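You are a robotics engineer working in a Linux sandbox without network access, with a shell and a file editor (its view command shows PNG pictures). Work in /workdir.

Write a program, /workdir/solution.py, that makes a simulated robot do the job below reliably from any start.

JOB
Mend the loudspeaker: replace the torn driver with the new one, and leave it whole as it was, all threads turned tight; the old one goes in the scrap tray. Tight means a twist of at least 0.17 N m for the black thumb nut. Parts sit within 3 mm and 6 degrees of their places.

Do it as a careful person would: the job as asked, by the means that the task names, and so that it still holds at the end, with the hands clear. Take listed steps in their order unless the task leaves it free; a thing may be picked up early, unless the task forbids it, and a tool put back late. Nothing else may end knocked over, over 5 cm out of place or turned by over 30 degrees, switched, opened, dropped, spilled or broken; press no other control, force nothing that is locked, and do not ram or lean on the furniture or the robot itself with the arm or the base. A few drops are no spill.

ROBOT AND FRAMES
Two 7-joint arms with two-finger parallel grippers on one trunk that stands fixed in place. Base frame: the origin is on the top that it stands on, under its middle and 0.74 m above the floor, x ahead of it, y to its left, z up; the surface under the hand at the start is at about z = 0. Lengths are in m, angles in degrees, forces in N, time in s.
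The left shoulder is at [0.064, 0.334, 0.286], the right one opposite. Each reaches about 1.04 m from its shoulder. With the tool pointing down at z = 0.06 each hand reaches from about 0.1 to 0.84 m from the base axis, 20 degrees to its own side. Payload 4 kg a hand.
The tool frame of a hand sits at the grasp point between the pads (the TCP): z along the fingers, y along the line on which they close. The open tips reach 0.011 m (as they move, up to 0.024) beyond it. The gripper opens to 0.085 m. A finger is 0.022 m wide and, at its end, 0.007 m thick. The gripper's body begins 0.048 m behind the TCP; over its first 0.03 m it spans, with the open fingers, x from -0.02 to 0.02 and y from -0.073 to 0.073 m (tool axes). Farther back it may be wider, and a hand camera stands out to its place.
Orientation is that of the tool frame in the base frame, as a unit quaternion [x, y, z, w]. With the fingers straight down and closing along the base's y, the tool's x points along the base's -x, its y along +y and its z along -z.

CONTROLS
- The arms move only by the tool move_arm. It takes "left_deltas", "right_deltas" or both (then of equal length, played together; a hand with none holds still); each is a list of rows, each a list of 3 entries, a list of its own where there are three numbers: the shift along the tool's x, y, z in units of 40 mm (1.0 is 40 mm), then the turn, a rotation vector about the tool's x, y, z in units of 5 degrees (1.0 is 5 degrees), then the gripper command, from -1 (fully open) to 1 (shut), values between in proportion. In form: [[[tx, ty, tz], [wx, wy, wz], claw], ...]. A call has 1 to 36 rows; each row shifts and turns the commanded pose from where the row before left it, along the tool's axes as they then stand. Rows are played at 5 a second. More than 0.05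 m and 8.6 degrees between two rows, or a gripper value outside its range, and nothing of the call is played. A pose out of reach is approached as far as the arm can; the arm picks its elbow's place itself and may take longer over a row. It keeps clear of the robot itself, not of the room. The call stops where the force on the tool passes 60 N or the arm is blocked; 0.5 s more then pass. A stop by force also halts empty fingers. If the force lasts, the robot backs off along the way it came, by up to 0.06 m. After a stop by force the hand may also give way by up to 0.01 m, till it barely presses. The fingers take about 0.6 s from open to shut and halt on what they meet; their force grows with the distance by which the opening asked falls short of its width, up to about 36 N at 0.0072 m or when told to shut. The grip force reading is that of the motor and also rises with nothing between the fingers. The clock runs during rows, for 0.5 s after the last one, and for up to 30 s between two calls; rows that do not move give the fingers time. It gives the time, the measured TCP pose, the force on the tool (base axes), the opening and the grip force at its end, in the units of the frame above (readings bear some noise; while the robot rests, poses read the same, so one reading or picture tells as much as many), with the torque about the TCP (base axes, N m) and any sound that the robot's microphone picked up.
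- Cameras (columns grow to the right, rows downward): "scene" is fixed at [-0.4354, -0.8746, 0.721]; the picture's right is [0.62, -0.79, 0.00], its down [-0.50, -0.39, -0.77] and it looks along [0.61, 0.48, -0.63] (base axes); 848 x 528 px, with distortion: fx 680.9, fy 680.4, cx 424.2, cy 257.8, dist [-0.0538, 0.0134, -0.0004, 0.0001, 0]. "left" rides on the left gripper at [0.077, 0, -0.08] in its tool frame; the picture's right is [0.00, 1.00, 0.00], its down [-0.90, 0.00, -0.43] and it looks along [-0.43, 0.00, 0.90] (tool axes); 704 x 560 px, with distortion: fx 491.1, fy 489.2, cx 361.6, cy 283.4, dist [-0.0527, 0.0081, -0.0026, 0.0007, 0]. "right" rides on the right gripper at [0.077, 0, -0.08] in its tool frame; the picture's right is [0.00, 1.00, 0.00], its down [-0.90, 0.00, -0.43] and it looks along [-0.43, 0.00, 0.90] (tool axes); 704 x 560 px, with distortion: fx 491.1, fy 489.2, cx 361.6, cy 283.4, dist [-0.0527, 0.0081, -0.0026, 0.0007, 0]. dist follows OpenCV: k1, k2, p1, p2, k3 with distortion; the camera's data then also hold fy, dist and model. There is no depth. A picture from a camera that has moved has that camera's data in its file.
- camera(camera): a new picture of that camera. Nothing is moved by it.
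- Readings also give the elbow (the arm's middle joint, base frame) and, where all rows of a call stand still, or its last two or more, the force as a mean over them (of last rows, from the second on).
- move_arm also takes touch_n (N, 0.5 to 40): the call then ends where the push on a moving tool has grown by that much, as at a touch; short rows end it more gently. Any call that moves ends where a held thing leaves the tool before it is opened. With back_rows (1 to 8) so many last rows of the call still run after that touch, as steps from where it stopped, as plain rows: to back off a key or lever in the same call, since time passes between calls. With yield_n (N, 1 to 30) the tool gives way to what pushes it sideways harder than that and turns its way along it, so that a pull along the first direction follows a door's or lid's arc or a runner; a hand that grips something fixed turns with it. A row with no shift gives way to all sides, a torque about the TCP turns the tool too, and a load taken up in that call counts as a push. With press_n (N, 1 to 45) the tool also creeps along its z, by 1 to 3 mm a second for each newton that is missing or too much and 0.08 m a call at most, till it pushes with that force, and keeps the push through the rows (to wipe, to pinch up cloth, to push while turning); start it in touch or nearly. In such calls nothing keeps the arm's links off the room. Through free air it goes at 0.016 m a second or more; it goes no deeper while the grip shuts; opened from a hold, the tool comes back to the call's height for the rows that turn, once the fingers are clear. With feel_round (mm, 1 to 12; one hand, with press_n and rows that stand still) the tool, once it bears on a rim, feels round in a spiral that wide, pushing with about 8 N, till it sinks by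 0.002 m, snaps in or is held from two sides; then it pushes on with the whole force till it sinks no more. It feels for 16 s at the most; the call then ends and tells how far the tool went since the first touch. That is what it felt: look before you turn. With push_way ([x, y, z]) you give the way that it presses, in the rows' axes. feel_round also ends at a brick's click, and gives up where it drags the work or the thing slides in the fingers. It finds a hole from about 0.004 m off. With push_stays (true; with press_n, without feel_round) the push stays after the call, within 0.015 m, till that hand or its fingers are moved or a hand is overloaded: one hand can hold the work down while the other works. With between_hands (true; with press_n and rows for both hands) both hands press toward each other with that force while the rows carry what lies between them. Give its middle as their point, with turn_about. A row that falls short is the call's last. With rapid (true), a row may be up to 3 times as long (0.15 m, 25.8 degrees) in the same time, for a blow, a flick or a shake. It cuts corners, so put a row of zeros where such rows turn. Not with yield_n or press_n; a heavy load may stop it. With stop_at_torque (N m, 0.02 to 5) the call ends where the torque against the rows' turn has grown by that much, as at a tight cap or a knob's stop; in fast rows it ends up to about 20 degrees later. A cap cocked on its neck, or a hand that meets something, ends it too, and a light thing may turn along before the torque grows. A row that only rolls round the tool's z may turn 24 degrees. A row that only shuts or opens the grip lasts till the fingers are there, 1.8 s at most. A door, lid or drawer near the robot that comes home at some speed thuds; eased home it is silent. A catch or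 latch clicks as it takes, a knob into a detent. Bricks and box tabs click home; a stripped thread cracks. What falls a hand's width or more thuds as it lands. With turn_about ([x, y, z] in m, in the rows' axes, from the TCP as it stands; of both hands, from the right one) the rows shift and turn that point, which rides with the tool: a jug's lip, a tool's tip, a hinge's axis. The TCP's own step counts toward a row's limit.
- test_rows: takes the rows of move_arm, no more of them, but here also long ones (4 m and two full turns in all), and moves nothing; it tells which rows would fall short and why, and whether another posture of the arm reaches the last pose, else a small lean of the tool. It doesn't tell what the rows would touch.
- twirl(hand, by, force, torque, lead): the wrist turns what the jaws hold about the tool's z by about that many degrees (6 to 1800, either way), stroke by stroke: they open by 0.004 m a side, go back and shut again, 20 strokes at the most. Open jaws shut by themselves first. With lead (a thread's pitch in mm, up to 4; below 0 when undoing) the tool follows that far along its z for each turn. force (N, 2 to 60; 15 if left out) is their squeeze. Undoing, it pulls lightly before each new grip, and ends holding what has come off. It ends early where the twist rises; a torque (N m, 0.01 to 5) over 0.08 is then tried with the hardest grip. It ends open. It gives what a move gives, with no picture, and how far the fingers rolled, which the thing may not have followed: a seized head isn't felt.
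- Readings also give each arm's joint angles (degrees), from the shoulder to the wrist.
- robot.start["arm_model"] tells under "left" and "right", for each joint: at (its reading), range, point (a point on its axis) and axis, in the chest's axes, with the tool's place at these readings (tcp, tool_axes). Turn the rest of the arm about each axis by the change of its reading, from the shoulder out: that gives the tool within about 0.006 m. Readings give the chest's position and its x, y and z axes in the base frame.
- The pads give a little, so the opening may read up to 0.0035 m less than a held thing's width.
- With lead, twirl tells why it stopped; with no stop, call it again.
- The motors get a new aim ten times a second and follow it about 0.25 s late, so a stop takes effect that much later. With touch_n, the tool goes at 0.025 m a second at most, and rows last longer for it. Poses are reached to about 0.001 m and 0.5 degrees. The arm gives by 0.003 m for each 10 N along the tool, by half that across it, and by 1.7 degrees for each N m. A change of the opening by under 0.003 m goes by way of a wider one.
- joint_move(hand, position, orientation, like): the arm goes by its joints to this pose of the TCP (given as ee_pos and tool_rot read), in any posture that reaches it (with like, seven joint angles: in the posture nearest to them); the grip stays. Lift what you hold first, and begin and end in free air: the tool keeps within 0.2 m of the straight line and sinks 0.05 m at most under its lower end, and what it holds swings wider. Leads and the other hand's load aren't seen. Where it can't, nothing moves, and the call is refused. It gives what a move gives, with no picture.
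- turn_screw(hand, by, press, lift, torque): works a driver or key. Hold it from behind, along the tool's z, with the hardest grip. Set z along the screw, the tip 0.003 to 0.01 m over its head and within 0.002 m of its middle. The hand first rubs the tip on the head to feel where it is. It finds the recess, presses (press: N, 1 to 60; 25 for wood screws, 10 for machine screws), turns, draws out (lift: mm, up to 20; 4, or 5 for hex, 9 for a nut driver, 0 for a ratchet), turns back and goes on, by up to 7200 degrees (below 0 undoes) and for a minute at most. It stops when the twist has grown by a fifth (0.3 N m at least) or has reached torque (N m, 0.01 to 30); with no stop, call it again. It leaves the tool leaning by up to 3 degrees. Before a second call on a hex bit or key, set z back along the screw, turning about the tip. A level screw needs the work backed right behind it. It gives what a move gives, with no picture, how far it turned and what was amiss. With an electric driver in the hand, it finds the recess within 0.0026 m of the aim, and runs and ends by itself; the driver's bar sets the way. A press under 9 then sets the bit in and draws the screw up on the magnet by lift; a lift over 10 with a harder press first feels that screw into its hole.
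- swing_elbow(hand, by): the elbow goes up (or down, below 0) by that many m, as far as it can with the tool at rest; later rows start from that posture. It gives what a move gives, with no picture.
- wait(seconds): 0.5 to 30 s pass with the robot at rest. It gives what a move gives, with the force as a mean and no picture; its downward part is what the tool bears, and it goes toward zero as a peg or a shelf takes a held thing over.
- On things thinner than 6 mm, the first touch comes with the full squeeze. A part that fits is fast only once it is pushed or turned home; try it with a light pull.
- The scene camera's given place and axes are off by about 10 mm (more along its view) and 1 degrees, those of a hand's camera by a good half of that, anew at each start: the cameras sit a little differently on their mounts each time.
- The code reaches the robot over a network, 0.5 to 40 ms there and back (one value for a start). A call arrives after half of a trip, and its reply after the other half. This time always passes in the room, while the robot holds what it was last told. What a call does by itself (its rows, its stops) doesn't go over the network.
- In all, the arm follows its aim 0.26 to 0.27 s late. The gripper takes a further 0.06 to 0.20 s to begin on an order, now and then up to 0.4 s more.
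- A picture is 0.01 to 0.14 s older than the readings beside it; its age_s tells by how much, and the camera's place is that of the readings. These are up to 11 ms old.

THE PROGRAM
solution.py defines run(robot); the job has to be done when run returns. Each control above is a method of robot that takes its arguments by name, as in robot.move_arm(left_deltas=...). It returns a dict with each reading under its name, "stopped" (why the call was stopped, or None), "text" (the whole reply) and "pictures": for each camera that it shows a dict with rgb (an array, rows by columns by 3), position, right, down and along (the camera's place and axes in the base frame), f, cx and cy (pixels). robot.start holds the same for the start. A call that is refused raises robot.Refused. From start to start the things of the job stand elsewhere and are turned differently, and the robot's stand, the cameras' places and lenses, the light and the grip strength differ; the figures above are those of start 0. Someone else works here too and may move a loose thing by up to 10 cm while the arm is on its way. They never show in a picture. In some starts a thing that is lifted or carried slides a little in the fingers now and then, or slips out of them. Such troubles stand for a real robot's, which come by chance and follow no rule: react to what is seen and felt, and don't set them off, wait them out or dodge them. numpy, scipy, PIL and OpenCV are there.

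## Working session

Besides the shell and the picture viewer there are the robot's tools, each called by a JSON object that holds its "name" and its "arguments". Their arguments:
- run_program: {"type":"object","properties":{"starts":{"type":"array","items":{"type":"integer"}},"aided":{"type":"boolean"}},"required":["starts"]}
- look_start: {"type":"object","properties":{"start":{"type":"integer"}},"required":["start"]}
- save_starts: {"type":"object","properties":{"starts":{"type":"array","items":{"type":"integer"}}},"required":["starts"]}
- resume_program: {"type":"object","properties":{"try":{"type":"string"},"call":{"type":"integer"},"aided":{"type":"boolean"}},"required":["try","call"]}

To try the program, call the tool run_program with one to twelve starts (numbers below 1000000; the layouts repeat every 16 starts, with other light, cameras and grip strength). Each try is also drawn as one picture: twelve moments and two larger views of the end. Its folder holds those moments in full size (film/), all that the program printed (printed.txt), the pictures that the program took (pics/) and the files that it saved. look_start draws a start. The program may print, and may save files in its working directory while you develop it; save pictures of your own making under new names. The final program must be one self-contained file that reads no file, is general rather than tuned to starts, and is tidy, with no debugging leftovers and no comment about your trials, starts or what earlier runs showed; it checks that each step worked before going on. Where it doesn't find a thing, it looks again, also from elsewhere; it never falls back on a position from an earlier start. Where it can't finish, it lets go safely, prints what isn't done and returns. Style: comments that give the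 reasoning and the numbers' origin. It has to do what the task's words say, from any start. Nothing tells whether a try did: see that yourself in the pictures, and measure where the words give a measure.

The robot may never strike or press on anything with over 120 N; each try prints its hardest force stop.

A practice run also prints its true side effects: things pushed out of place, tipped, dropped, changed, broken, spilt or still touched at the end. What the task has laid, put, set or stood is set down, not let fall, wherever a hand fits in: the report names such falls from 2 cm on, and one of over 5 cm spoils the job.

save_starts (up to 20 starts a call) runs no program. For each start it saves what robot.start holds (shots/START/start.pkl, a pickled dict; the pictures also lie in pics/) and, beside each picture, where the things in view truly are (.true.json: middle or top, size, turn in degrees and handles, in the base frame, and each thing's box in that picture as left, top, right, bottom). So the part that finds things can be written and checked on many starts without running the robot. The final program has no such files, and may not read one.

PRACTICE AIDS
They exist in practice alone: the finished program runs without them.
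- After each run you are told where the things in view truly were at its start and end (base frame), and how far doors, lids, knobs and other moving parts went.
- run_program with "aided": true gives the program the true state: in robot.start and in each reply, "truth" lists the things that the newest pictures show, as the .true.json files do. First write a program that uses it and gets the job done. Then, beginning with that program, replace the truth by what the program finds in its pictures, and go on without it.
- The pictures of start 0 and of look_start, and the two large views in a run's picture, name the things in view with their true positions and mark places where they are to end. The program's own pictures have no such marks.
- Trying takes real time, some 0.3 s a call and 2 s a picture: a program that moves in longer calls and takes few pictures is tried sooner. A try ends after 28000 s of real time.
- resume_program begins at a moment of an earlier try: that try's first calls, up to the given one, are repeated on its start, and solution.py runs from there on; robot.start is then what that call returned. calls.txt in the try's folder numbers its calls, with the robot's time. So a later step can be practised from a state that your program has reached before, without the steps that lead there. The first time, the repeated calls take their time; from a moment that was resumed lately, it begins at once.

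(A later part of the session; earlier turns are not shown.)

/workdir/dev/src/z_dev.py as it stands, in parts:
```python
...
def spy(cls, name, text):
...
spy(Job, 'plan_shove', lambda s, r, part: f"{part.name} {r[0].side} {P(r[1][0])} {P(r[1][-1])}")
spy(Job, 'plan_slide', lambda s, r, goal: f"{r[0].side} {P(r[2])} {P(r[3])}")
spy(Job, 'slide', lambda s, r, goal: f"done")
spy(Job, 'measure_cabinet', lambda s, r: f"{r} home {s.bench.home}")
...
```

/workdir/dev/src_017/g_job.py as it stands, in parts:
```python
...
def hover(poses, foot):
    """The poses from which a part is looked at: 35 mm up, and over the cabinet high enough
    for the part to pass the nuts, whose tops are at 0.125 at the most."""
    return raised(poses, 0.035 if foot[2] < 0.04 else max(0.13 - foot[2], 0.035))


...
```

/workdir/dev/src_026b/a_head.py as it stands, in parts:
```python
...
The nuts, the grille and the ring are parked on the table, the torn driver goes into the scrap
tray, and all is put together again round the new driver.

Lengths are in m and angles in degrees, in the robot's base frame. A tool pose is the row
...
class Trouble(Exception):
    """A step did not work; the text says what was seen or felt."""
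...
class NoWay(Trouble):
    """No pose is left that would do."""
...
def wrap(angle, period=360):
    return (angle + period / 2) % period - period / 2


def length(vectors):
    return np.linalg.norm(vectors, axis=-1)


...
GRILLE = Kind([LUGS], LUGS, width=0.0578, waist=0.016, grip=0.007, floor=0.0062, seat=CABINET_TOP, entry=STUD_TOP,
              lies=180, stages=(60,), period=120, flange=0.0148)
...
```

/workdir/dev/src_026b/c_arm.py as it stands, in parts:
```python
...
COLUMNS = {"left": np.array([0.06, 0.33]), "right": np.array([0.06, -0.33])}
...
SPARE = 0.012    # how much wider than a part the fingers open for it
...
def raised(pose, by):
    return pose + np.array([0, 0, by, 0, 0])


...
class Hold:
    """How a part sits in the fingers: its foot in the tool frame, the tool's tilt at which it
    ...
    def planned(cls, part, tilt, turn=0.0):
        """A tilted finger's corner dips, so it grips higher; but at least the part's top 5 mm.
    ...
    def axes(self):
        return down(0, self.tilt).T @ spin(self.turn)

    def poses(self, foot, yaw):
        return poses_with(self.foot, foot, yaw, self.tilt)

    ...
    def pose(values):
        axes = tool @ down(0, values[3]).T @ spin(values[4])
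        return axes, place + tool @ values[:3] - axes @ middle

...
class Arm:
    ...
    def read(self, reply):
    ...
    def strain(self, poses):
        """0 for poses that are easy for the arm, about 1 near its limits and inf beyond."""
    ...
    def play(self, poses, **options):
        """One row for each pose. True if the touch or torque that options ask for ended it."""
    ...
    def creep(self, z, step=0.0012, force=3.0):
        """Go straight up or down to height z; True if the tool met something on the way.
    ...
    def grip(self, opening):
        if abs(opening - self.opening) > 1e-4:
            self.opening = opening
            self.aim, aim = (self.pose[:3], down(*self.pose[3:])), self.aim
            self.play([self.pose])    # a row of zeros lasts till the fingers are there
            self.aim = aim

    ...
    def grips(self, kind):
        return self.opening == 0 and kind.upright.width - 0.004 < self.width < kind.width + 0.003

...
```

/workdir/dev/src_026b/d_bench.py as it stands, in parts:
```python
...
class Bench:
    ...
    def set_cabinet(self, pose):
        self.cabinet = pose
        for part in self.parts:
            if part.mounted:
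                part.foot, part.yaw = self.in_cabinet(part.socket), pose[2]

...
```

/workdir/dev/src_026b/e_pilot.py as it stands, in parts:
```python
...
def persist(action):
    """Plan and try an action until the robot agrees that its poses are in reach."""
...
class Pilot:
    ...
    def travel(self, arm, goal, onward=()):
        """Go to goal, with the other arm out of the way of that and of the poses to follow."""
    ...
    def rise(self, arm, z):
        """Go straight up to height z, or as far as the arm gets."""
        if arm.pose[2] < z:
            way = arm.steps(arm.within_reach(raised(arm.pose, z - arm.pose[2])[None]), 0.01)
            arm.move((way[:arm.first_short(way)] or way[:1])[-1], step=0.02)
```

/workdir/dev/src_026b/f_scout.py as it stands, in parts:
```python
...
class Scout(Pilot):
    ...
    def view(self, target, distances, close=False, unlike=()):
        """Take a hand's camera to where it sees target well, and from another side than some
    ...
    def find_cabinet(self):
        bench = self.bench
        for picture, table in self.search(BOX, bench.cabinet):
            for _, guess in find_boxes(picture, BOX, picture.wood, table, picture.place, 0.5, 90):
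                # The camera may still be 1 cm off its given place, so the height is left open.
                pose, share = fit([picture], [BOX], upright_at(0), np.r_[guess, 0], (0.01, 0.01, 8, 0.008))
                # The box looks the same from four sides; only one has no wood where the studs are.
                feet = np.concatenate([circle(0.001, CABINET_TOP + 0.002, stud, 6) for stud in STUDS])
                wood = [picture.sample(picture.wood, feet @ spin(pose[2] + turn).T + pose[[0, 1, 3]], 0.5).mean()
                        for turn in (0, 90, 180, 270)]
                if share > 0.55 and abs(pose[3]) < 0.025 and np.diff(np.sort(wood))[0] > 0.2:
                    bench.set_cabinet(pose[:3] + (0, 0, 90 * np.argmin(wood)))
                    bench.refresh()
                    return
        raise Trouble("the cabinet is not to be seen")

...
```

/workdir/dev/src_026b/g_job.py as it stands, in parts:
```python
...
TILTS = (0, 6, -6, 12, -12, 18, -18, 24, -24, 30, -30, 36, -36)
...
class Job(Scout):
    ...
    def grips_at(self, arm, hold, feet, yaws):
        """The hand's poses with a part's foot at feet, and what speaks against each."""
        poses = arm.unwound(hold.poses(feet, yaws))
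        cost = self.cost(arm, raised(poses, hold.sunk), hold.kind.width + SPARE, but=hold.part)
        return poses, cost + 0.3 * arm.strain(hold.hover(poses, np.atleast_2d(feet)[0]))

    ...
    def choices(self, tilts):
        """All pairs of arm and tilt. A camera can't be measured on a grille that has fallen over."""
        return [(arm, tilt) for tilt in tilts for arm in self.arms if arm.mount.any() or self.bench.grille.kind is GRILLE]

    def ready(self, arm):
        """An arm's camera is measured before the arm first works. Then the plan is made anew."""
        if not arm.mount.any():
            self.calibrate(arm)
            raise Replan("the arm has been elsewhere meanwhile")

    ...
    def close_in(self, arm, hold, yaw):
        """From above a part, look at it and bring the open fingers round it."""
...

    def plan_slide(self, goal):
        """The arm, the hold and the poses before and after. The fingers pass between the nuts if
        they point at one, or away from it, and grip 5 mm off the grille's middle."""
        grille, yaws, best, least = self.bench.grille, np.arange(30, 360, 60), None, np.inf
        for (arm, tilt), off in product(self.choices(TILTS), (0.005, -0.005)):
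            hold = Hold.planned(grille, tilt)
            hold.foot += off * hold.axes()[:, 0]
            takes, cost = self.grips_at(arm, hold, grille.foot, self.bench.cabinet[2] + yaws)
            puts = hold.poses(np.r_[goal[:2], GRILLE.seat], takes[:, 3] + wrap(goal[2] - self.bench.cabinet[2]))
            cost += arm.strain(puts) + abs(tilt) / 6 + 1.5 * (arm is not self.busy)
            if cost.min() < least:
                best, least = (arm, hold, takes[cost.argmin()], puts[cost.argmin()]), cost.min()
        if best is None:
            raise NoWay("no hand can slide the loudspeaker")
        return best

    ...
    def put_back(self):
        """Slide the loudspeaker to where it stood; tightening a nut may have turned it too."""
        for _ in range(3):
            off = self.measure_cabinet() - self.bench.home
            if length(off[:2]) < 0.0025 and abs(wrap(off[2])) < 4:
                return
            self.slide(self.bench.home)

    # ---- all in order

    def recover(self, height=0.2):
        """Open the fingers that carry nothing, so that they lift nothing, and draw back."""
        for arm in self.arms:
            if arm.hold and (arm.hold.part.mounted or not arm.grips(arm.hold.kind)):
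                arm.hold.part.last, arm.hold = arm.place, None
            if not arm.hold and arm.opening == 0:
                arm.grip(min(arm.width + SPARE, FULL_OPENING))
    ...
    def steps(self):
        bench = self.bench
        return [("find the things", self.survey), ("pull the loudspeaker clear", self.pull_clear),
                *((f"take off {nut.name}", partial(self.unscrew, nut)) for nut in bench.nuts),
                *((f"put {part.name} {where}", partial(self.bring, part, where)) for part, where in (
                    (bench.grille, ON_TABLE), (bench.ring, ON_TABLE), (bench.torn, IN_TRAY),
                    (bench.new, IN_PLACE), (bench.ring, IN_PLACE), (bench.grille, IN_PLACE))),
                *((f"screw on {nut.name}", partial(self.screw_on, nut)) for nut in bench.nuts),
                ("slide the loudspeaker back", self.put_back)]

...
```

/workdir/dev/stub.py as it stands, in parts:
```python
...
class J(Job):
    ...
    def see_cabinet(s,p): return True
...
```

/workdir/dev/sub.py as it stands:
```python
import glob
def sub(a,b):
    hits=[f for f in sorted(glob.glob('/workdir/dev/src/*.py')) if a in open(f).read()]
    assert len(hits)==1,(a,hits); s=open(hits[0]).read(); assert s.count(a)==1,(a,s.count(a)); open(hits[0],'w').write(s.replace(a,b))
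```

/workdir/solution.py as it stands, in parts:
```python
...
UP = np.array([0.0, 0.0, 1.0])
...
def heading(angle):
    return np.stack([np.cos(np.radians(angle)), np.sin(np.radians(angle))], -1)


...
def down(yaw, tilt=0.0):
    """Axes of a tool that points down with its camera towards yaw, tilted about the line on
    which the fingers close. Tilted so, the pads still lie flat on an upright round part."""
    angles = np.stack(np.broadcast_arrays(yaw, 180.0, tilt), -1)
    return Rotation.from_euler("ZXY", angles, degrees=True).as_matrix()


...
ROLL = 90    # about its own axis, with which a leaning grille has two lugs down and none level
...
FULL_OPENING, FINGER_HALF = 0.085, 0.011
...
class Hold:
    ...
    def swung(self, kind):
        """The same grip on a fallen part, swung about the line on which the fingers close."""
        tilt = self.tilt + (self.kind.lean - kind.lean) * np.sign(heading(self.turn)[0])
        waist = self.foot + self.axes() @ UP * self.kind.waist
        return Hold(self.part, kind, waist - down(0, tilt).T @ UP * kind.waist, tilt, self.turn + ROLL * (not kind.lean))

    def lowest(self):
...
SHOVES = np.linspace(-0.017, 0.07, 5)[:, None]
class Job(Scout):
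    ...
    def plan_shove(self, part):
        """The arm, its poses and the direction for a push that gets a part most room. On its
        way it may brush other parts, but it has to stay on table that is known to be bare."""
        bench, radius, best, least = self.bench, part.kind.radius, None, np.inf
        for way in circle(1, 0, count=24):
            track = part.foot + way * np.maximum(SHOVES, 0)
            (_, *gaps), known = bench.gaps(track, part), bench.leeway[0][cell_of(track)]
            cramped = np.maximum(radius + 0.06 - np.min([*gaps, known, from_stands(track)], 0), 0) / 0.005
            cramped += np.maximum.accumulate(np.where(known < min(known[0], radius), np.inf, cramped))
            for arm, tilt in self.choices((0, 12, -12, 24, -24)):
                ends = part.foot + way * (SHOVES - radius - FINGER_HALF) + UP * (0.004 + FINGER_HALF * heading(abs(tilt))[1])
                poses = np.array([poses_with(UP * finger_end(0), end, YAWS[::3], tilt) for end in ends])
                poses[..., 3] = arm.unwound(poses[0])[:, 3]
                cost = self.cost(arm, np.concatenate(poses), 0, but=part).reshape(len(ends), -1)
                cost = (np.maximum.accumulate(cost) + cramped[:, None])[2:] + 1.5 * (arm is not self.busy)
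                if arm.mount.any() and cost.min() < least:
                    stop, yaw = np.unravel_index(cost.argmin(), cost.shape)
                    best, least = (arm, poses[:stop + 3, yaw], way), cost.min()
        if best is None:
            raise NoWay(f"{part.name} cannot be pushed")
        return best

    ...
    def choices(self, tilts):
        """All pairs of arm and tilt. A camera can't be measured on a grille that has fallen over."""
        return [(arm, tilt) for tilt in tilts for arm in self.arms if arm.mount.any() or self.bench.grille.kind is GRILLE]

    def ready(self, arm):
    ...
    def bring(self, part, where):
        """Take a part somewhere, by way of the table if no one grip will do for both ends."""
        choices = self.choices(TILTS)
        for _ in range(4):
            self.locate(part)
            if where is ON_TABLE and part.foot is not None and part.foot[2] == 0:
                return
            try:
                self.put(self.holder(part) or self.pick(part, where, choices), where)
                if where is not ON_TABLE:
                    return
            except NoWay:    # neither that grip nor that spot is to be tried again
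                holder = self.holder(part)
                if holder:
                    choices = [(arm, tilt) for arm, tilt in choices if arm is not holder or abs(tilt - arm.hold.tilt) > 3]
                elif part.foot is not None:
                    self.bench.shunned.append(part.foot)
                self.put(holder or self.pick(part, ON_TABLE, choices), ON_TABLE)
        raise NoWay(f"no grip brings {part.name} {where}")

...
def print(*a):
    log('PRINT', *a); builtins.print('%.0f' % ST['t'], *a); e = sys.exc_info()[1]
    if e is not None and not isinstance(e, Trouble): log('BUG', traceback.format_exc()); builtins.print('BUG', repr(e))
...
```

```bash
cd /workdir; python3 - <<'E'
exec(open('/workdir/dev/sub.py').read())
p='dev/src/g_job.py'; s=open(p).read()
a=s.index('    def plan_slide(self, goal):'); b=s.index('    # ---- all in order')
new='''    def plan_shift(self, goal):
        """The arm, the hold and the poses before and after. The fingers pass between the nuts if
        they point at one, or away from it, and grip 5 mm off the grille's middle."""
        grille, yaws, best, least = self.bench.grille, np.arange(30, 360, 60), None, np.inf
        for (arm, tilt), off in product(self.choices(TILTS), (0.005, -0.005)):
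            hold = Hold.planned(grille, tilt)
            hold.foot += off * hold.axes()[:, 0]
            takes, cost = self.grips_at(arm, hold, grille.foot, self.bench.cabinet[2] + yaws)
            puts = hold.poses(np.r_[goal[:2], GRILLE.seat], takes[:, 3] + wrap(goal[2] - self.bench.cabinet[2]))
            cost += arm.strain(puts) + abs(tilt) / 6 + 1.5 * (arm is not self.busy)
            if cost.min() < least:
                best, least = (arm, hold, takes[cost.argmin()], puts[cost.argmin()]), cost.min()
        if best is None:
            raise NoWay("no hand can lift the loudspeaker")
        return best

    def shift(self, goal):
        """Lift the loudspeaker by its screwed-on grille just off the table, and set it down at
        (x, y, yaw). Dragged from so high up, it would tip onto its edge and jam."""
        def go():
            arm, hold, take, put = self.plan_shift(goal)
            self.ready(arm)
            self.travel(arm, hold.hover(take, hold.part.foot), [take, put])
            self.close_in(arm, hold, take[3])
            return arm, put
        arm, put = persist(go)
        arm.grip(0)
        lifted = raised(put, 0.008)    # its weight, some 12 N, bends the arm by half of that
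        stuck = (not arm.grips(GRILLE) or arm.creep(lifted[2], force=20)
                 or arm.play(arm.steps([lifted], 0.002, 2) + [lifted] * 2, touch_n=5))
        arm.play(arm.steps([raised(arm.pose, put[2] - arm.pose[2])], 0.001))
        self.bench.set_cabinet(goal + (arm.pose - put)[[0, 1, 3]])
        arm.grip(GRILLE.width + SPARE)
        self.rise(arm, 0.16)
        if stuck:
            raise Trouble("the loudspeaker does not come along")

    def measure_cabinet(self):
        if not self.see_cabinet(self.view(self.bench.grille.foot, (0.2, 0.24, 0.28, 0.34, 0.4), True)[1]):
            self.find_cabinet()
        return self.bench.cabinet

    def pull_clear(self):
        """Within 0.128 of a column a hand can hardly turn, so the nuts are moved out to 0.145.
        Short strokes do the job too, and so this is tried only once."""
        bench = self.bench
        if bench.home is None:
            bench.home = bench.cabinet
            bench.home = self.measure_cabinet()
            out = min((nut.foot[:2] - column for nut in bench.nuts for column in COLUMNS.values()), key=length)
            if length(out) < 0.128:
                self.shift(bench.home + np.r_[out / length(out) * min(0.145 - length(out), 0.03), 0])

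    def put_back(self):
        """Set the loudspeaker back where it stood; tightening a nut may have turned it too."""
        for _ in range(3):
            off = self.measure_cabinet() - self.bench.home
            if length(off[:2]) < 0.0025 and abs(wrap(off[2])) < 4:
                return
            self.shift(self.bench.home)

'''
s=s[:a]+new+s[b:]
s=s.replace('("pull the loudspeaker clear", self.pull_clear)','("move the loudspeaker clear", self.pull_clear)').replace('("slide the loudspeaker back"','("set the loudspeaker back"')
open(p,'w').write(s)
sub('''                    bench.set_cabinet(pose[:3] + (0, 0, 90 * np.argmin(wood)))
''','''                    pose = pose[:3] + (0, 0, 90 * np.argmin(wood))
                    if bench.home is not None and length(pose[:2] - bench.cabinet[:2]) > 0.02:
                        bench.home = pose    # someone else wants it there
                    bench.set_cabinet(pose)
''')
sub('''tray, and all is put together again round the new driver.
''','''tray, and all is put together again round the new driver. A cabinet that stands too close to the
robot is shifted by up to 3 cm for this, and set back at the end.
''')
p='dev/src/z_dev.py'; s=open(p).read()
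s=s.replace("'plan_slide'","'plan_shift'").replace("spy(Job, 'slide'","spy(Job, 'shift'")
open(p,'w').write(s)
E
grep -n "slide" dev/src/*.py dev/stub.py | cut -c1-160; ls /tmp/drg.py; sed -n 1,60p dev/stub.py | cut -c1-220
```

```text
dev/src/g_job.py:233:            arm.play(arm.steps(poses[-1:], 0.002), touch_n=3)    # the cabinet would slide at 4 N
dev/stub.py:43:    def plan_slide(s,g):
dev/stub.py:44:        r=super().plan_slide(g); s.robot.part=s.bench.grille; print('   slide',r[0].side,f(r[2]),f(r[3])); return r
/tmp/drg.py
# planner test with a perfect stub robot, things from the truth
exec(open('/workdir/dev/lib.py').read())
import sys
class Stub:
    class Refused(Exception): pass
    def __init__(s,i):
        s.start=load(f'/workdir/shots/{i}/start.pkl'); s.st=dict(s.start); s.t=0; s.job=None
    def test_rows(s,**k): 
        assert len(list(k.values())[0])<=36
        return {'text':'every row is in reach'}
    def wait(s,seconds): return s.st
    def swing_elbow(s,hand,by): s.st[hand+'_joint angles'][2]=0; return s.st
    def move_arm(s,touch_n=None,stop_at_torque=None,**k):
        (key,rows),=k.items(); side=key[:-7]; p=np.array(s.st[side+'_ee_pos']); R=Rotation.from_quat(s.st[side+'_tool_rot']); s.st['stopped']=None
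        arm=[a for a in s.job.arms if a.side==side][0]; assert 1<=len(rows)<=36; s.t+=0.5+0.2*len(rows)
        for sh,tu,c in rows:
            assert length(np.array(sh))*0.04<=0.05 and length(np.array(tu))*5<=8.6,(sh,tu)
            p=p+R.apply(np.array(sh)*0.04); R=R*Rotation.from_rotvec(np.array(tu)*5,degrees=True)
        if touch_n and arm.hold and rows[-1][0][2]>0: p[2]+=0.006; s.st['stopped']='asked line'
        s.st[side+'_wrist_torque']=[0,0,max(0,(25-s.part.undone)*0.006) if hasattr(s,'part') else 0]
        y=bearing(R.as_matrix()[:,1])+90
        s.st[side+"_ee_pos"]=p; s.st[side+"_elbow"]=arm.links(np.r_[p,y,0][None])[0,1]; s.st[side+'_tool_rot']=R.as_quat(); s.st[side+'_gripper_width']=(1-c)/2*0.085 if c<1 else s.part.kind.width
        q=list(s.st[side+'_joint angles']); q[6]=arm.hand*wrap(y-bearing(p[:2]-arm.column)); s.st[side+'_joint angles']=q
        return s.st
def f(p): return '(%.3f %.3f %.3f y%.0f t%.0f)'%tuple(p)
class J(Job):
    def look(s,arm): return None
    def see_cabinet(s,p): return True
    def see_tray(s,p): return True
    def see_part(s,p,q): return True
    def see_hold(s,a,p): pass
    def calibrate(s,arm): arm.mount+=1e-6
    def aim(s,arm,where,foot,yaw): return foot,yaw
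    def shut(s,arm,part): s.robot.part=part; super().shut(arm,part)
    def plan_pick(s,part,where,ch):
        t=time.time(); r=super().plan_pick(part,where,ch); arm,h,take,put,foot,_=r
        if arm.mount.any(): print('   pick',part.name,where,arm.side,f(take),f(put),'%.1f %.1f'%(s.grips_at(arm,h,part.foot,take[3])[1][0],s.grips_at(arm,h,foot,put[3])[1][0]),'%.1fs'%(time.time()-t))
        return r
    def plan_turning(s,nut,ch):
        arm,h,y,_=r=super().plan_turning(nut,ch)
        if arm.mount.any() and nut.mounted: print('   turn',nut.name,arm.side,'tilt',h.tilt,'%.0f..%.0f'%(y[0],y[-1]),'%.1f'%s.grips_at(arm,h,nut.foot,y)[1].max())
        return r
    def plan_slide(s,g):
        r=super().plan_slide(g); s.robot.part=s.bench.grille; print('   slide',r[0].side,f(r[2]),f(r[3])); return r
    def let_go(s,arm,foot,m):
        if not m and arm.hold.part.kind is NUT: print('        parked',foot[:2])
        super().let_go(arm,foot,m)
    def drive(s,arm,way,onward=()):
        if V>1 or (V and sys._getframe(1).f_code.co_name=='step_aside'): print('        ',sys._getframe(1).f_code.co_name,arm.side,f(way[-1]),'top %.2f'%max(w[2] for w in way))
        super().drive(arm,way,onward)
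    def route(s,arm,a,b,o=()):
        try: return super().route(arm,a,b,o)
        except Replan: raise
    def put_back(s):
        s.bench.set_cabinet(s.bench.cabinet+[0.003,0.003,-12]); super().put_back()
    def survey(s):
        b=s.bench; T=s.T; c=T['loudspeaker cabinet']
        b.set_cabinet(np.r_[np.array(c['centre'][:2])+spin(c['yaw'])[:2,:2]@[0,0.0067],c['yaw']])
        t=T.get('scrap tray',dict(centre=[0.13,0.17],yaw=40)); b.tray=np.r_[t['centre'][:2],t['yaw']]; b.new.foot=np.r_[T['new driver']['centre'][:2],0]
        l=T.get('loudspeaker leaflet',dict(centre=[-0.2,-0.15],yaw=90)); lp=np.r_[l['centre'][:2],l['yaw']]
```

```bash
cd /workdir; sed -i 's/plan_slide/plan_shift/g' dev/stub.py; python3 dev/stub.py 0 0 1 3 6 11 2>&1 | grep -e layout -e sim -e Trying -e Error -e slide | cut -c1-150; timeout 200 python3 /tmp/drg.py 2>&1 | tail -20 | cut -c1-200
```

```text
layout 0
   slide right (0.029 -0.551 0.110 y-133 t0) (0.027 -0.554 0.110 y-121 t0)
  sim 1428 cpu 8
layout 1
   slide left (0.161 -0.196 0.110 y-68 t0) (0.176 -0.177 0.110 y-68 t0)
   slide left (0.161 -0.196 0.110 y-68 t0) (0.176 -0.177 0.110 y-68 t0)
   slide left (0.180 -0.174 0.110 y-80 t0) (0.161 -0.196 0.110 y-68 t0)
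  sim 1438 cpu 11
layout 3
   slide left (0.221 -0.256 0.110 y-23 t0) (0.218 -0.258 0.110 y-11 t0)
  sim 1434 cpu 11
layout 6
   slide left (0.222 -0.273 0.110 y26 t0) (0.218 -0.275 0.110 y38 t0)
  sim 1487 cpu 12
layout 11
   slide left (0.097 -0.173 0.110 y-6 t0) (0.098 -0.150 0.110 y-6 t0)
   slide left (0.097 -0.173 0.110 y-6 t0) (0.098 -0.150 0.110 y-6 t0)
   slide left (0.095 -0.142 0.110 y-78 t0) (0.090 -0.168 0.110 y-66 t0)
  sim 1517 cpu 13
   left 72 180 -> -48.0 take [inf inf inf] strain [inf inf inf] put 6.4 [0.2  0.06 0.  ] takes anywhere 0 puts strain ok 166
   right 72 180 -> -48.0 take [inf inf inf] strain [inf inf inf] put 6.0 [ 0.1  -0.16  0.  ] takes anywhere 0 puts strain ok 270
283 [-0.02 -0.48  0.  ] -121.54473802553174 40 spots 0.9550884374259028 [60]
   left -48 0 -> 72.0 take [inf inf inf] strain [inf inf inf] put 12.0 [ 0.22 -0.52  0.  ] takes anywhere 4 puts strain ok 24
   right -48 0 -> 72.0 take [3.93  inf  inf] strain [2.56  inf  inf] put inf [ 0.18 -0.48  0.  ] takes anywhere 40 puts strain ok 2
   left -54 0 -> 66.0 take [inf inf inf] strain [inf inf inf] put 9.5 [ 0.22 -0.48  0.  ] takes anywhere 0 puts strain ok 25
   right -54 0 -> 66.0 take [inf inf inf] strain [3.24  inf  inf] put inf [ 0.18 -0.48  0.  ] takes anywhere 0 puts strain ok 3
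   left 66 180 -> -54.0 take [inf inf inf] strain [inf inf inf] put 11.9 [-0.08  0.16  0.  ] takes anywhere 6 puts strain ok 69
   right 66 180 -> -54.0 take [inf inf inf] strain [inf inf inf] put 5.7 [ 0.18 -0.48  0.  ] takes anywhere 0 puts strain ok 289
   left 72 180 -> -48.0 take [inf inf inf] strain [inf inf inf] put 10.4 [-0.08  0.16  0.  ] takes anywhere 0 puts strain ok 69
   right 72 180 -> -48.0 take [inf inf inf] strain [inf inf inf] put 4.3 [ 0.18 -0.48  0.  ] takes anywhere 0 puts strain ok 326
258 [0.2  0.17 0.  ] -101.44739141444465 40 spots 1.3285745418008 [60]
   left -48 0 -> 72.0 take [4.08  inf  inf] strain [2.57 2.57  inf] put inf [ 0.   -0.16  0.  ] takes anywhere 24 puts strain ok 8
   right -48 0 -> 72.0 take [inf inf inf] strain [ inf 2.57 2.57] put 12.0 [0.36 0.16 0.  ] takes anywhere 36 puts strain ok 4
   left -54 0 -> 66.0 take [inf inf inf] strain [3.25 3.25  inf] put 10.8 [ 0.26 -0.5   0.  ] takes anywhere 0 puts strain ok 8
   right -54 0 -> 66.0 take [inf inf inf] strain [ inf 3.25 3.25] put 10.4 [0.36 0.16 0.  ] takes anywhere 0 puts strain ok 4
   left 66 180 -> -54.0 take [inf inf inf] strain [inf inf inf] put 7.7 [-0.02  0.18  0.  ] takes anywhere 0 puts strain ok 180
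   right 66 180 -> -54.0 take [inf inf inf] strain [5.52  inf  inf] put 7.5 [ 0.24 -0.42  0.  ] takes anywhere 2 puts strain ok 244
   left 72 180 -> -48.0 take [inf inf inf] strain [inf inf inf] put 6.8 [-0.02  0.18  0.  ] takes anywhere 0 puts strain ok 204
   right 72 180 -> -48.0 take [inf inf inf] strain [6.28  inf  inf] put 6.1 [ 0.24 -0.42  0.  ] takes anywhere 0 puts strain ok 287
```

```bash
cd /workdir; cat > dev/lint.py <<'E'
import ast,re,sys,collections
src=open('/workdir/solution.py').read(); t=ast.parse(src)
names=collections.Counter()
for n in ast.walk(t):
    if isinstance(n,ast.Name) and isinstance(n.ctx,ast.Load): names[n.id]+=1
    if isinstance(n,ast.Attribute) and isinstance(n.ctx,ast.Load): names[n.attr]+=1
for n in ast.walk(t):
    if isinstance(n,(ast.FunctionDef,ast.ClassDef)) and not names[n.name] and not n.name.startswith('__'): print('unused def',n.name)
    if isinstance(n,(ast.Import,ast.ImportFrom)):
        for a in n.names:
            if not names[a.asname or a.name]: print('unused import',a.name)
    if isinstance(n,ast.Attribute) and isinstance(n.ctx,ast.Store) and not names[n.attr]: print('unused attr',n.attr)
    if isinstance(n,ast.FunctionDef):
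        loads={m.id for m in ast.walk(n) if isinstance(m,ast.Name) and isinstance(m.ctx,ast.Load)}
        for m in ast.walk(n):
            if isinstance(m,ast.Name) and isinstance(m.ctx,ast.Store) and m.id not in loads and m.id!='_': print('unused local',n.name,m.id)
        for a in n.args.args:
            if a.arg not in loads and a.arg not in('self','cls'): print('unused arg',n.name,a.arg)
for n in t.body:
    if isinstance(n,ast.Assign):
        for m in ast.walk(n):
            if isinstance(m,ast.Name) and isinstance(m.ctx,ast.Store) and not names[m.id]: print('unused global',m.id)
for i,l in enumerate(src.split('\n')):
    if len(l)>120: print('long',i+1,len(l))
print(len(src.split('\n')),'lines')
E
cat dev/src/[a-y]_*.py > solution.py; python3 dev/lint.py; grep -n -i -e trial -e "start [0-9]" -e "earlier run" -e layout -e debug solution.py; grep -n -B3 "^# ------" solution.py | head -40
```

```text
long 705 121
long 1827 125
long 1874 122
long 2111 122
2369 lines
40-    """No pose is left that would do."""
41-
42-
43:# ---------------------------------------------------------------- geometry
--
89-    return np.concatenate([corner * s for s in block(*[(-1, 1)] * 3)]) + UP * height / 2
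90-
91-
92:# ---------------------------------------------------------------- the things of the job
--
215-        self.foot, self.last = None, last
216-
217-
218:# ---------------------------------------------------------------- pictures
--
620-    return np.r_[values[:2], foot[2]], values[2], 1.1 * share, level
621-
622-
623:# ---------------------------------------------------------------- the arms
--
996-                for a, b, radius in zip(joints, joints[1:], (0.06, 0.075, 0.07, 0.09))]
997-
998-
999:# ---------------------------------------------------------------- what is known of the table
--
1214-        return cells[chosen], cost[chosen]
1215-
1216-
1217:# ---------------------------------------------------------------- getting about
--
1393-            arm.move((way[:arm.first_short(way)] or way[:1])[-1], step=0.02)
1394-
1395-
1396:# ---------------------------------------------------------------- finding things
--
1716-        self.find_part(bench.new, driver[0][1] if driver else None)
1717-
1718-
1719:# ---------------------------------------------------------------- the job
```

```bash
cd /workdir; python3 - <<'E'
exec(open('/workdir/dev/sub.py').read())
sub('''        return Hold(self.part, kind, waist - down(0, tilt).T @ UP * kind.waist, tilt, self.turn + ROLL * (not kind.lean))
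''','''        foot = waist - down(0, tilt).T @ UP * kind.waist
        return Hold(self.part, kind, foot, tilt, self.turn + ROLL * (not kind.lean))
''')
sub('''                ends = part.foot + way * (SHOVES - radius - FINGER_HALF) + UP * (0.004 + FINGER_HALF * heading(abs(tilt))[1])
''','''                height = 0.004 + FINGER_HALF * heading(abs(tilt))[1]
                ends = part.foot + way * (SHOVES - radius - FINGER_HALF) + UP * height
''')
sub('''        return [(arm, tilt) for tilt in tilts for arm in self.arms if arm.mount.any() or self.bench.grille.kind is GRILLE]
''','''        arms = [arm for arm in self.arms if arm.mount.any() or self.bench.grille.kind is GRILLE]
        return [(arm, tilt) for tilt in tilts for arm in arms]
''')
sub('''                    choices = [(arm, tilt) for arm, tilt in choices if arm is not holder or abs(tilt - arm.hold.tilt) > 3]
''','''                    choices = [(arm, tilt) for arm, tilt in choices
                               if arm is not holder or abs(tilt - arm.hold.tilt) > 3]
''')
E
cat dev/src/[a-y]_*.py > solution.py; python3 dev/lint.py; python3 dev/stub.py 0 1 2>&1 | grep -e layout -e sim -e Trying -e Error; cp -r dev/src dev/src_028; rm -f runs/027_*/cam_*.pkl; rm -rf runs/027_*/pics
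```

```text
2373 lines
layout 1
  sim 1438 cpu 12
```

{"name": "run_program", "arguments": {"starts": [288,289,290,291,293,295,296,298,315,301]}}

```text
start 288: the program ran to its end; ended at 2007 s after 1072 calls; force stops 0; side effects: none; picture: runs/028_start288/film.png
truly, at the start (base frame, m): loudspeaker cabinet middle [0.023, -0.55, 0.051], turned -91.0 degrees; new driver middle [0.156, -0.381, 0.019], turned -56.0 degrees; round grille middle [0.038, -0.551, 0.097], turned -91.0 degrees; black thumb nut middle [0.074, -0.551, 0.104], turned -91.0 degrees; black thumb nut middle [0.007, -0.588, 0.104], turned -91.0 degrees; black thumb nut middle [0.008, -0.512, 0.104], turned -91.0 degrees; scrap tray top [0.184, -0.562, 0.004], turned 98.0 degrees; loudspeaker leaflet middle [0.4, -0.416, 0.133], turned -97.0 degrees; scrap tray middle [0.184, -0.562, 0.013], turned 98.0 degrees; camera bracket middle [0.275, 0.18, 0.045], turned -90.0 degrees
truly, at the end (base frame, m): loudspeaker cabinet middle [0.023, -0.551, 0.051], turned -91.0 degrees; round grille middle [0.039, -0.55, 0.097], turned -91.0 degrees; black thumb nut middle [0.074, -0.552, 0.104], turned 21.0 degrees; black thumb nut middle [0.007, -0.589, 0.104], turned 58.0 degrees; black thumb nut middle [0.008, -0.512, 0.104], turned 153.0 degrees; torn driver middle [0.182, -0.562, 0.023], turned -116.0 degrees; scrap tray top [0.184, -0.562, 0.004], turned 98.0 degrees; scrap tray middle [0.184, -0.562, 0.013], turned 98.0 degrees; wrist camera middle [0.14, 0.1, 0.014], turned -90.0 degrees; loudspeaker leaflet middle [0.4, -0.416, 0.133], turned -97.0 degrees; orange finger middle [0.19, 0.195, 0.037], turned -90.0 degrees; rubber fingertip middle [0.11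, 0.2, 0.012], turned -90.0 degrees; silver thumb nut middle [0.03, 0.2, 0.009], turned -90.0 degrees
The loudspeaker is mended.

start 289: the program ran to its end; ended at 2008 s after 1006 calls; force stops 0; side effects: none; picture: runs/028_start289/film.png
truly, at the start (base frame, m): loudspeaker cabinet middle [0.156, -0.2, 0.051], turned -98.0 degrees; new driver middle [0.291, -0.581, 0.019], turned -74.0 degrees; round grille middle [0.172, -0.202, 0.097], turned -98.0 degrees; black thumb nut middle [0.206, -0.207, 0.104], turned -98.0 degrees; black thumb nut middle [0.136, -0.235, 0.104], turned -98.0 degrees; black thumb nut middle [0.147, -0.16, 0.104], turned -98.0 degrees; scrap tray top [0.423, -0.513, 0.004], turned 22.0 degrees; loudspeaker leaflet middle [0.518, -0.136, 0.133], turned -53.0 degrees; scrap tray middle [0.423, -0.513, 0.013], turned 22.0 degrees
truly, at the end (base frame, m): loudspeaker cabinet middle [0.156, -0.2, 0.051], turned -98.0 degrees; round grille middle [0.172, -0.202, 0.097], turned -98.0 degrees; black thumb nut middle [0.206, -0.207, 0.104], turned -2.0 degrees; black thumb nut middle [0.135, -0.235, 0.104], turned -22.0 degrees; black thumb nut middle [0.146, -0.16, 0.104], turned -5.0 degrees; torn driver middle [0.426, -0.518, 0.023], turned -138.0 degrees; scrap tray top [0.423, -0.513, 0.004], turned 22.0 degrees; loudspeaker leaflet middle [0.518, -0.136, 0.133], turned -53.0 degrees; scrap tray middle [0.423, -0.513, 0.013], turned 22.0 degrees
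The loudspeaker is mended.

start 290: the program ran to its end; ended at 2003 s after 1003 calls; force stops 0; side effects: none; picture: runs/028_start290/film.png
truly, at the start (base frame, m): loudspeaker cabinet middle [0.197, -0.237, 0.051], turned -74.0 degrees; new driver middle [0.164, -0.465, 0.019], turned -129.0 degrees; round grille middle [0.212, -0.233, 0.097], turned -74.0 degrees; black thumb nut middle [0.246, -0.223, 0.104], turned -74.0 degrees; black thumb nut middle [0.193, -0.278, 0.104], turned -74.0 degrees; black thumb nut middle [0.172, -0.205, 0.104], turned -74.0 degrees; scrap tray top [0.419, -0.443, 0.004], turned 0.0 degrees; loudspeaker leaflet middle [0.501, -0.176, 0.133], turned -39.0 degrees; scrap tray middle [0.419, -0.443, 0.013], turned 0.0 degrees
truly, at the end (base frame, m): loudspeaker cabinet middle [0.197, -0.237, 0.051], turned -75.0 degrees; round grille middle [0.213, -0.232, 0.097], turned -75.0 degrees; black thumb nut middle [0.246, -0.224, 0.104], turned 111.0 degrees; black thumb nut middle [0.192, -0.278, 0.104], turned 54.0 degrees; black thumb nut middle [0.172, -0.204, 0.104], turned -76.0 degrees; torn driver middle [0.418, -0.442, 0.023], turned 27.0 degrees; scrap tray top [0.419, -0.443, 0.004], turned 0.0 degrees; loudspeaker leaflet middle [0.501, -0.176, 0.133], turned -39.0 degrees; scrap tray middle [0.419, -0.443, 0.013], turned 0.0 degrees
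The loudspeaker is mended.

start 291: the program ran to its end; ended at 1967 s after 954 calls; force stops 0; side effects: none; picture: runs/028_start291/film.png
truly, at the start (base frame, m): loudspeaker cabinet middle [0.207, -0.256, 0.051], turned -101.0 degrees; new driver middle [0.265, -0.481, 0.019], turned 165.0 degrees; round grille middle [0.222, -0.259, 0.097], turned -101.0 degrees; black thumb nut middle [0.257, -0.266, 0.104], turned -101.0 degrees; black thumb nut middle [0.185, -0.291, 0.104], turned -101.0 degrees; black thumb nut middle [0.199, -0.216, 0.104], turned -101.0 degrees; scrap tray top [0.407, -0.414, 0.004], turned 83.0 degrees; loudspeaker leaflet middle [0.5, -0.138, 0.133], turned -39.0 degrees; scrap tray middle [0.407, -0.414, 0.013], turned 83.0 degrees
truly, at the end (base frame, m): loudspeaker cabinet middle [0.207, -0.256, 0.051], turned -101.0 degrees; round grille middle [0.223, -0.26, 0.097], turned -101.0 degrees; black thumb nut middle [0.257, -0.266, 0.104], turned -20.0 degrees; black thumb nut middle [0.185, -0.291, 0.104], turned -57.0 degrees; black thumb nut middle [0.199, -0.216, 0.104], turned 103.0 degrees; torn driver middle [0.406, -0.414, 0.023], turned 45.0 degrees; scrap tray top [0.407, -0.414, 0.004], turned 83.0 degrees; loudspeaker leaflet middle [0.5, -0.138, 0.133], turned -39.0 degrees; scrap tray middle [0.407, -0.414, 0.013], turned 83.0 degrees
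The loudspeaker is mended.

start 293: the program ran to its end; ended at 2057 s after 993 calls; force stops 0; side effects: none; picture: runs/028_start293/film.png
truly, at the start (base frame, m): loudspeaker cabinet middle [0.161, 0.154, 0.051], turned 77.0 degrees; new driver middle [0.016, 0.11, 0.019], turned -139.0 degrees; round grille middle [0.146, 0.157, 0.097], turned 77.0 degrees; black thumb nut middle [0.111, 0.165, 0.104], turned 77.0 degrees; black thumb nut middle [0.184, 0.187, 0.104], turned 77.0 degrees; black thumb nut middle [0.167, 0.113, 0.104], turned 77.0 degrees; scrap tray top [0.223, 0.416, 0.004], turned -60.0 degrees; scrap tray middle [0.223, 0.416, 0.013], turned -60.0 degrees
truly, at the end (base frame, m): loudspeaker cabinet middle [0.16, 0.154, 0.051], turned 75.0 degrees; round grille middle [0.144, 0.158, 0.097], turned 75.0 degrees; black thumb nut middle [0.111, 0.166, 0.104], turned -158.0 degrees; black thumb nut middle [0.184, 0.187, 0.104], turned 166.0 degrees; black thumb nut middle [0.165, 0.113, 0.104], turned -179.0 degrees; torn driver middle [0.224, 0.415, 0.023], turned 57.0 degrees; scrap tray top [0.223, 0.416, 0.004], turned -60.0 degrees; loudspeaker leaflet middle [-0.172, 0.105, 0.133], turned 91.0 degrees; scrap tray middle [0.223, 0.416, 0.013], turned -60.0 degrees
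The loudspeaker is mended.

start 295: the program ran to its end; ended at 1996 s after 992 calls; force stops 0; side effects: none; picture: runs/028_start295/film.png
truly, at the start (base frame, m): loudspeaker cabinet middle [0.228, -0.359, 0.051], turned -61.0 degrees; new driver middle [0.335, -0.569, 0.019], turned 21.0 degrees; round grille middle [0.242, -0.351, 0.097], turned -61.0 degrees; black thumb nut middle [0.273, -0.334, 0.104], turned -61.0 degrees; black thumb nut middle [0.234, -0.399, 0.104], turned -61.0 degrees; black thumb nut middle [0.197, -0.333, 0.104], turned -61.0 degrees; scrap tray top [0.453, -0.452, 0.004], turned -45.0 degrees; loudspeaker leaflet middle [0.405, -0.11, 0.133], turned -34.0 degrees; scrap tray middle [0.453, -0.452, 0.013], turned -45.0 degrees
truly, at the end (base frame, m): loudspeaker cabinet middle [0.227, -0.359, 0.051], turned -61.0 degrees; round grille middle [0.242, -0.351, 0.097], turned -60.0 degrees; black thumb nut middle [0.272, -0.334, 0.104], turned 15.0 degrees; black thumb nut middle [0.233, -0.399, 0.104], turned -22.0 degrees; black thumb nut middle [0.196, -0.333, 0.104], turned -42.0 degrees; torn driver middle [0.456, -0.449, 0.023], turned -58.0 degrees; scrap tray top [0.453, -0.452, 0.004], turned -45.0 degrees; loudspeaker leaflet middle [0.405, -0.11, 0.133], turned -34.0 degrees; scrap tray middle [0.453, -0.452, 0.013], turned -45.0 degrees
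The loudspeaker is mended.

start 296: the program ran to its end; ended at 1962 s after 997 calls; force stops 0; side effects: none; picture: runs/028_start296/film.png
truly, at the start (base frame, m): loudspeaker cabinet middle [0.324, -0.312, 0.051], turned -14.0 degrees; new driver middle [0.161, -0.379, 0.019], turned 30.0 degrees; round grille middle [0.328, -0.297, 0.097], turned -14.0 degrees; black thumb nut middle [0.337, -0.263, 0.104], turned -14.0 degrees; black thumb nut middle [0.357, -0.336, 0.104], turned -14.0 degrees; black thumb nut middle [0.283, -0.318, 0.104], turned -14.0 degrees; scrap tray top [0.453, -0.452, 0.004], turned -45.0 degrees; loudspeaker leaflet middle [0.499, -0.129, 0.133], turned -38.0 degrees; scrap tray middle [0.453, -0.452, 0.013], turned -45.0 degrees
truly, at the end (base frame, m): loudspeaker cabinet middle [0.324, -0.313, 0.051], turned -14.0 degrees; round grille middle [0.328, -0.298, 0.097], turned -14.0 degrees; black thumb nut middle [0.336, -0.264, 0.104], turned 115.0 degrees; black thumb nut middle [0.357, -0.337, 0.104], turned 107.0 degrees; black thumb nut middle [0.283, -0.318, 0.104], turned 105.0 degrees; torn driver middle [0.452, -0.453, 0.023], turned 52.0 degrees; scrap tray top [0.453, -0.452, 0.004], turned -45.0 degrees; loudspeaker leaflet middle [0.499, -0.129, 0.133], turned -38.0 degrees; scrap tray middle [0.453, -0.452, 0.013], turned -45.0 degrees
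The loudspeaker is mended.

start 298: the program ran to its end; ended at 1949 s after 943 calls; force stops 0; side effects: none; picture: runs/028_start298/film.png
truly, at the start (base frame, m): loudspeaker cabinet middle [0.218, -0.225, 0.051], turned -103.0 degrees; new driver middle [0.268, -0.507, 0.019], turned 34.0 degrees; round grille middle [0.233, -0.228, 0.097], turned -103.0 degrees; black thumb nut middle [0.267, -0.236, 0.104], turned -103.0 degrees; black thumb nut middle [0.194, -0.258, 0.104], turned -103.0 degrees; black thumb nut middle [0.212, -0.184, 0.104], turned -103.0 degrees; scrap tray top [0.453, -0.453, 0.004], turned -45.0 degrees; loudspeaker leaflet middle [0.499, -0.185, 0.133], turned -46.0 degrees; scrap tray middle [0.453, -0.453, 0.013], turned -45.0 degrees
truly, at the end (base frame, m): loudspeaker cabinet middle [0.218, -0.226, 0.051], turned -104.0 degrees; round grille middle [0.233, -0.23, 0.097], turned -104.0 degrees; black thumb nut middle [0.267, -0.238, 0.104], turned -15.0 degrees; black thumb nut middle [0.194, -0.259, 0.104], turned 46.0 degrees; black thumb nut middle [0.213, -0.185, 0.104], turned 145.0 degrees; torn driver middle [0.456, -0.45, 0.023], turned 162.0 degrees; scrap tray top [0.453, -0.453, 0.004], turned -45.0 degrees; loudspeaker leaflet middle [0.499, -0.185, 0.133], turned -46.0 degrees; scrap tray middle [0.453, -0.453, 0.013], turned -45.0 degrees
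The loudspeaker is mended.

start 315: the program ran to its end; ended at 2118 s after 1035 calls; force stops 0; side effects: none; picture: runs/028_start315/film.png
truly, at the start (base frame, m): loudspeaker cabinet middle [0.096, -0.167, 0.051], turned 144.0 degrees; new driver middle [0.168, 0.041, 0.019], turned 89.0 degrees; round grille middle [0.087, -0.18, 0.097], turned 144.0 degrees; black thumb nut middle [0.066, -0.208, 0.104], turned 144.0 degrees; black thumb nut middle [0.074, -0.132, 0.104], turned 144.0 degrees; black thumb nut middle [0.136, -0.177, 0.104], turned 144.0 degrees; scrap tray top [0.126, 0.169, 0.004], turned 37.0 degrees
truly, at the end (base frame, m): loudspeaker cabinet middle [0.095, -0.166, 0.051], turned 144.0 degrees; round grille middle [0.086, -0.18, 0.097], turned 144.0 degrees; black thumb nut middle [0.065, -0.207, 0.104], turned -120.0 degrees; black thumb nut middle [0.072, -0.131, 0.104], turned -116.0 degrees; black thumb nut middle [0.134, -0.176, 0.104], turned -132.0 degrees; torn driver middle [0.128, 0.166, 0.023], turned 79.0 degrees; scrap tray top [0.126, 0.169, 0.004], turned 37.0 degrees; loudspeaker leaflet middle [-0.207, -0.167, 0.133], turned 95.0 degrees; red end stop middle [0.22, -0.62, 0.007], turned 90.0 degrees; red end stop middle [0.22, -0.68, 0.007], turned 90.0 degrees; scrap tray middle [0.126, 0.169, 0.013], turned 37.0 degrees; silver thumb nut middle [0.22, -0.75, 0.009], turned 90.0 degrees; wrist camera middle [0.11, -0.65, 0.014], turned 90.0 degrees
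The loudspeaker is mended.

start 301: the program ran to its end; ended at 2072 s after 1022 calls; force stops 0; side effects: none; picture: runs/028_start301/film.png
truly, at the start (base frame, m): loudspeaker cabinet middle [0.277, -0.279, 0.051], turned 5.0 degrees; new driver middle [0.225, -0.473, 0.019], turned -1.0 degrees; round grille middle [0.275, -0.263, 0.097], turned 5.0 degrees; black thumb nut middle [0.273, -0.228, 0.104], turned 5.0 degrees; black thumb nut middle [0.316, -0.291, 0.104], turned 5.0 degrees; black thumb nut middle [0.24, -0.297, 0.104], turned 5.0 degrees; scrap tray top [0.453, -0.453, 0.004], turned -45.0 degrees; scrap tray middle [0.453, -0.453, 0.013], turned -45.0 degrees; loudspeaker leaflet middle [0.499, -0.134, 0.133], turned -30.0 degrees
truly, at the end (base frame, m): loudspeaker cabinet middle [0.278, -0.281, 0.051], turned 5.0 degrees; round grille middle [0.277, -0.264, 0.097], turned 5.0 degrees; black thumb nut middle [0.274, -0.23, 0.104], turned 104.0 degrees; black thumb nut middle [0.317, -0.292, 0.104], turned 127.0 degrees; black thumb nut middle [0.241, -0.299, 0.104], turned 116.0 degrees; torn driver middle [0.455, -0.451, 0.023], turned 43.0 degrees; scrap tray top [0.453, -0.453, 0.004], turned -45.0 degrees; loudspeaker leaflet middle [0.499, -0.134, 0.133], turned -30.0 degrees; scrap tray middle [0.453, -0.453, 0.013], turned -45.0 degrees
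Trying to screw on nut 1: nut 1 has slid in the fingers
Trying to screw on nut 3: nut 3 has slid in the fingers
The loudspeaker is mended.
```

```bash
cd /workdir; cp solution.py dev/solution_028.py; ls runs/028_start290 runs/028_start290/film; tail -25 runs/028_start290/calls.txt | cut -c1-200; ls runs/028_start290/pics | tail -4
```

```text
runs/028_start290:
calls.txt
film
film.png
pics
printed.txt
solution.py

runs/028_start290/film:
00_0s.png
01_52s.png
02_109s.png
03_188s.png
04_314s.png
05_492s.png
06_683s.png
07_893s.png
08_1107s.png
09_1370s.png
10_1691s.png
11_2003s.png
979 1974.9 s wait
980 1975.9 s wait
981 1977.0 s move_arm
982 1978.1 s wait
983 1979.1 s wait
984 1980.1 s wait
985 1981.1 s wait
986 1982.1 s wait
987 1983.5 s move_arm
988 1984.5 s wait
989 1985.5 s wait
990 1986.5 s wait
991 1987.5 s wait
992 1988.5 s wait
993 1990.0 s move_arm
994 1990.0 s test_rows
995 1991.6 s move_arm
996 1991.8 s test_rows
997 1996.0 s move_arm
998 1999.3 s move_arm
999 1999.3 s camera
1000 1999.4 s test_rows
1001 2000.7 s move_arm
1002 2000.8 s test_rows
1003 2002.5 s move_arm
950_left.json
950_left.png
984_left.json
984_left.png
```

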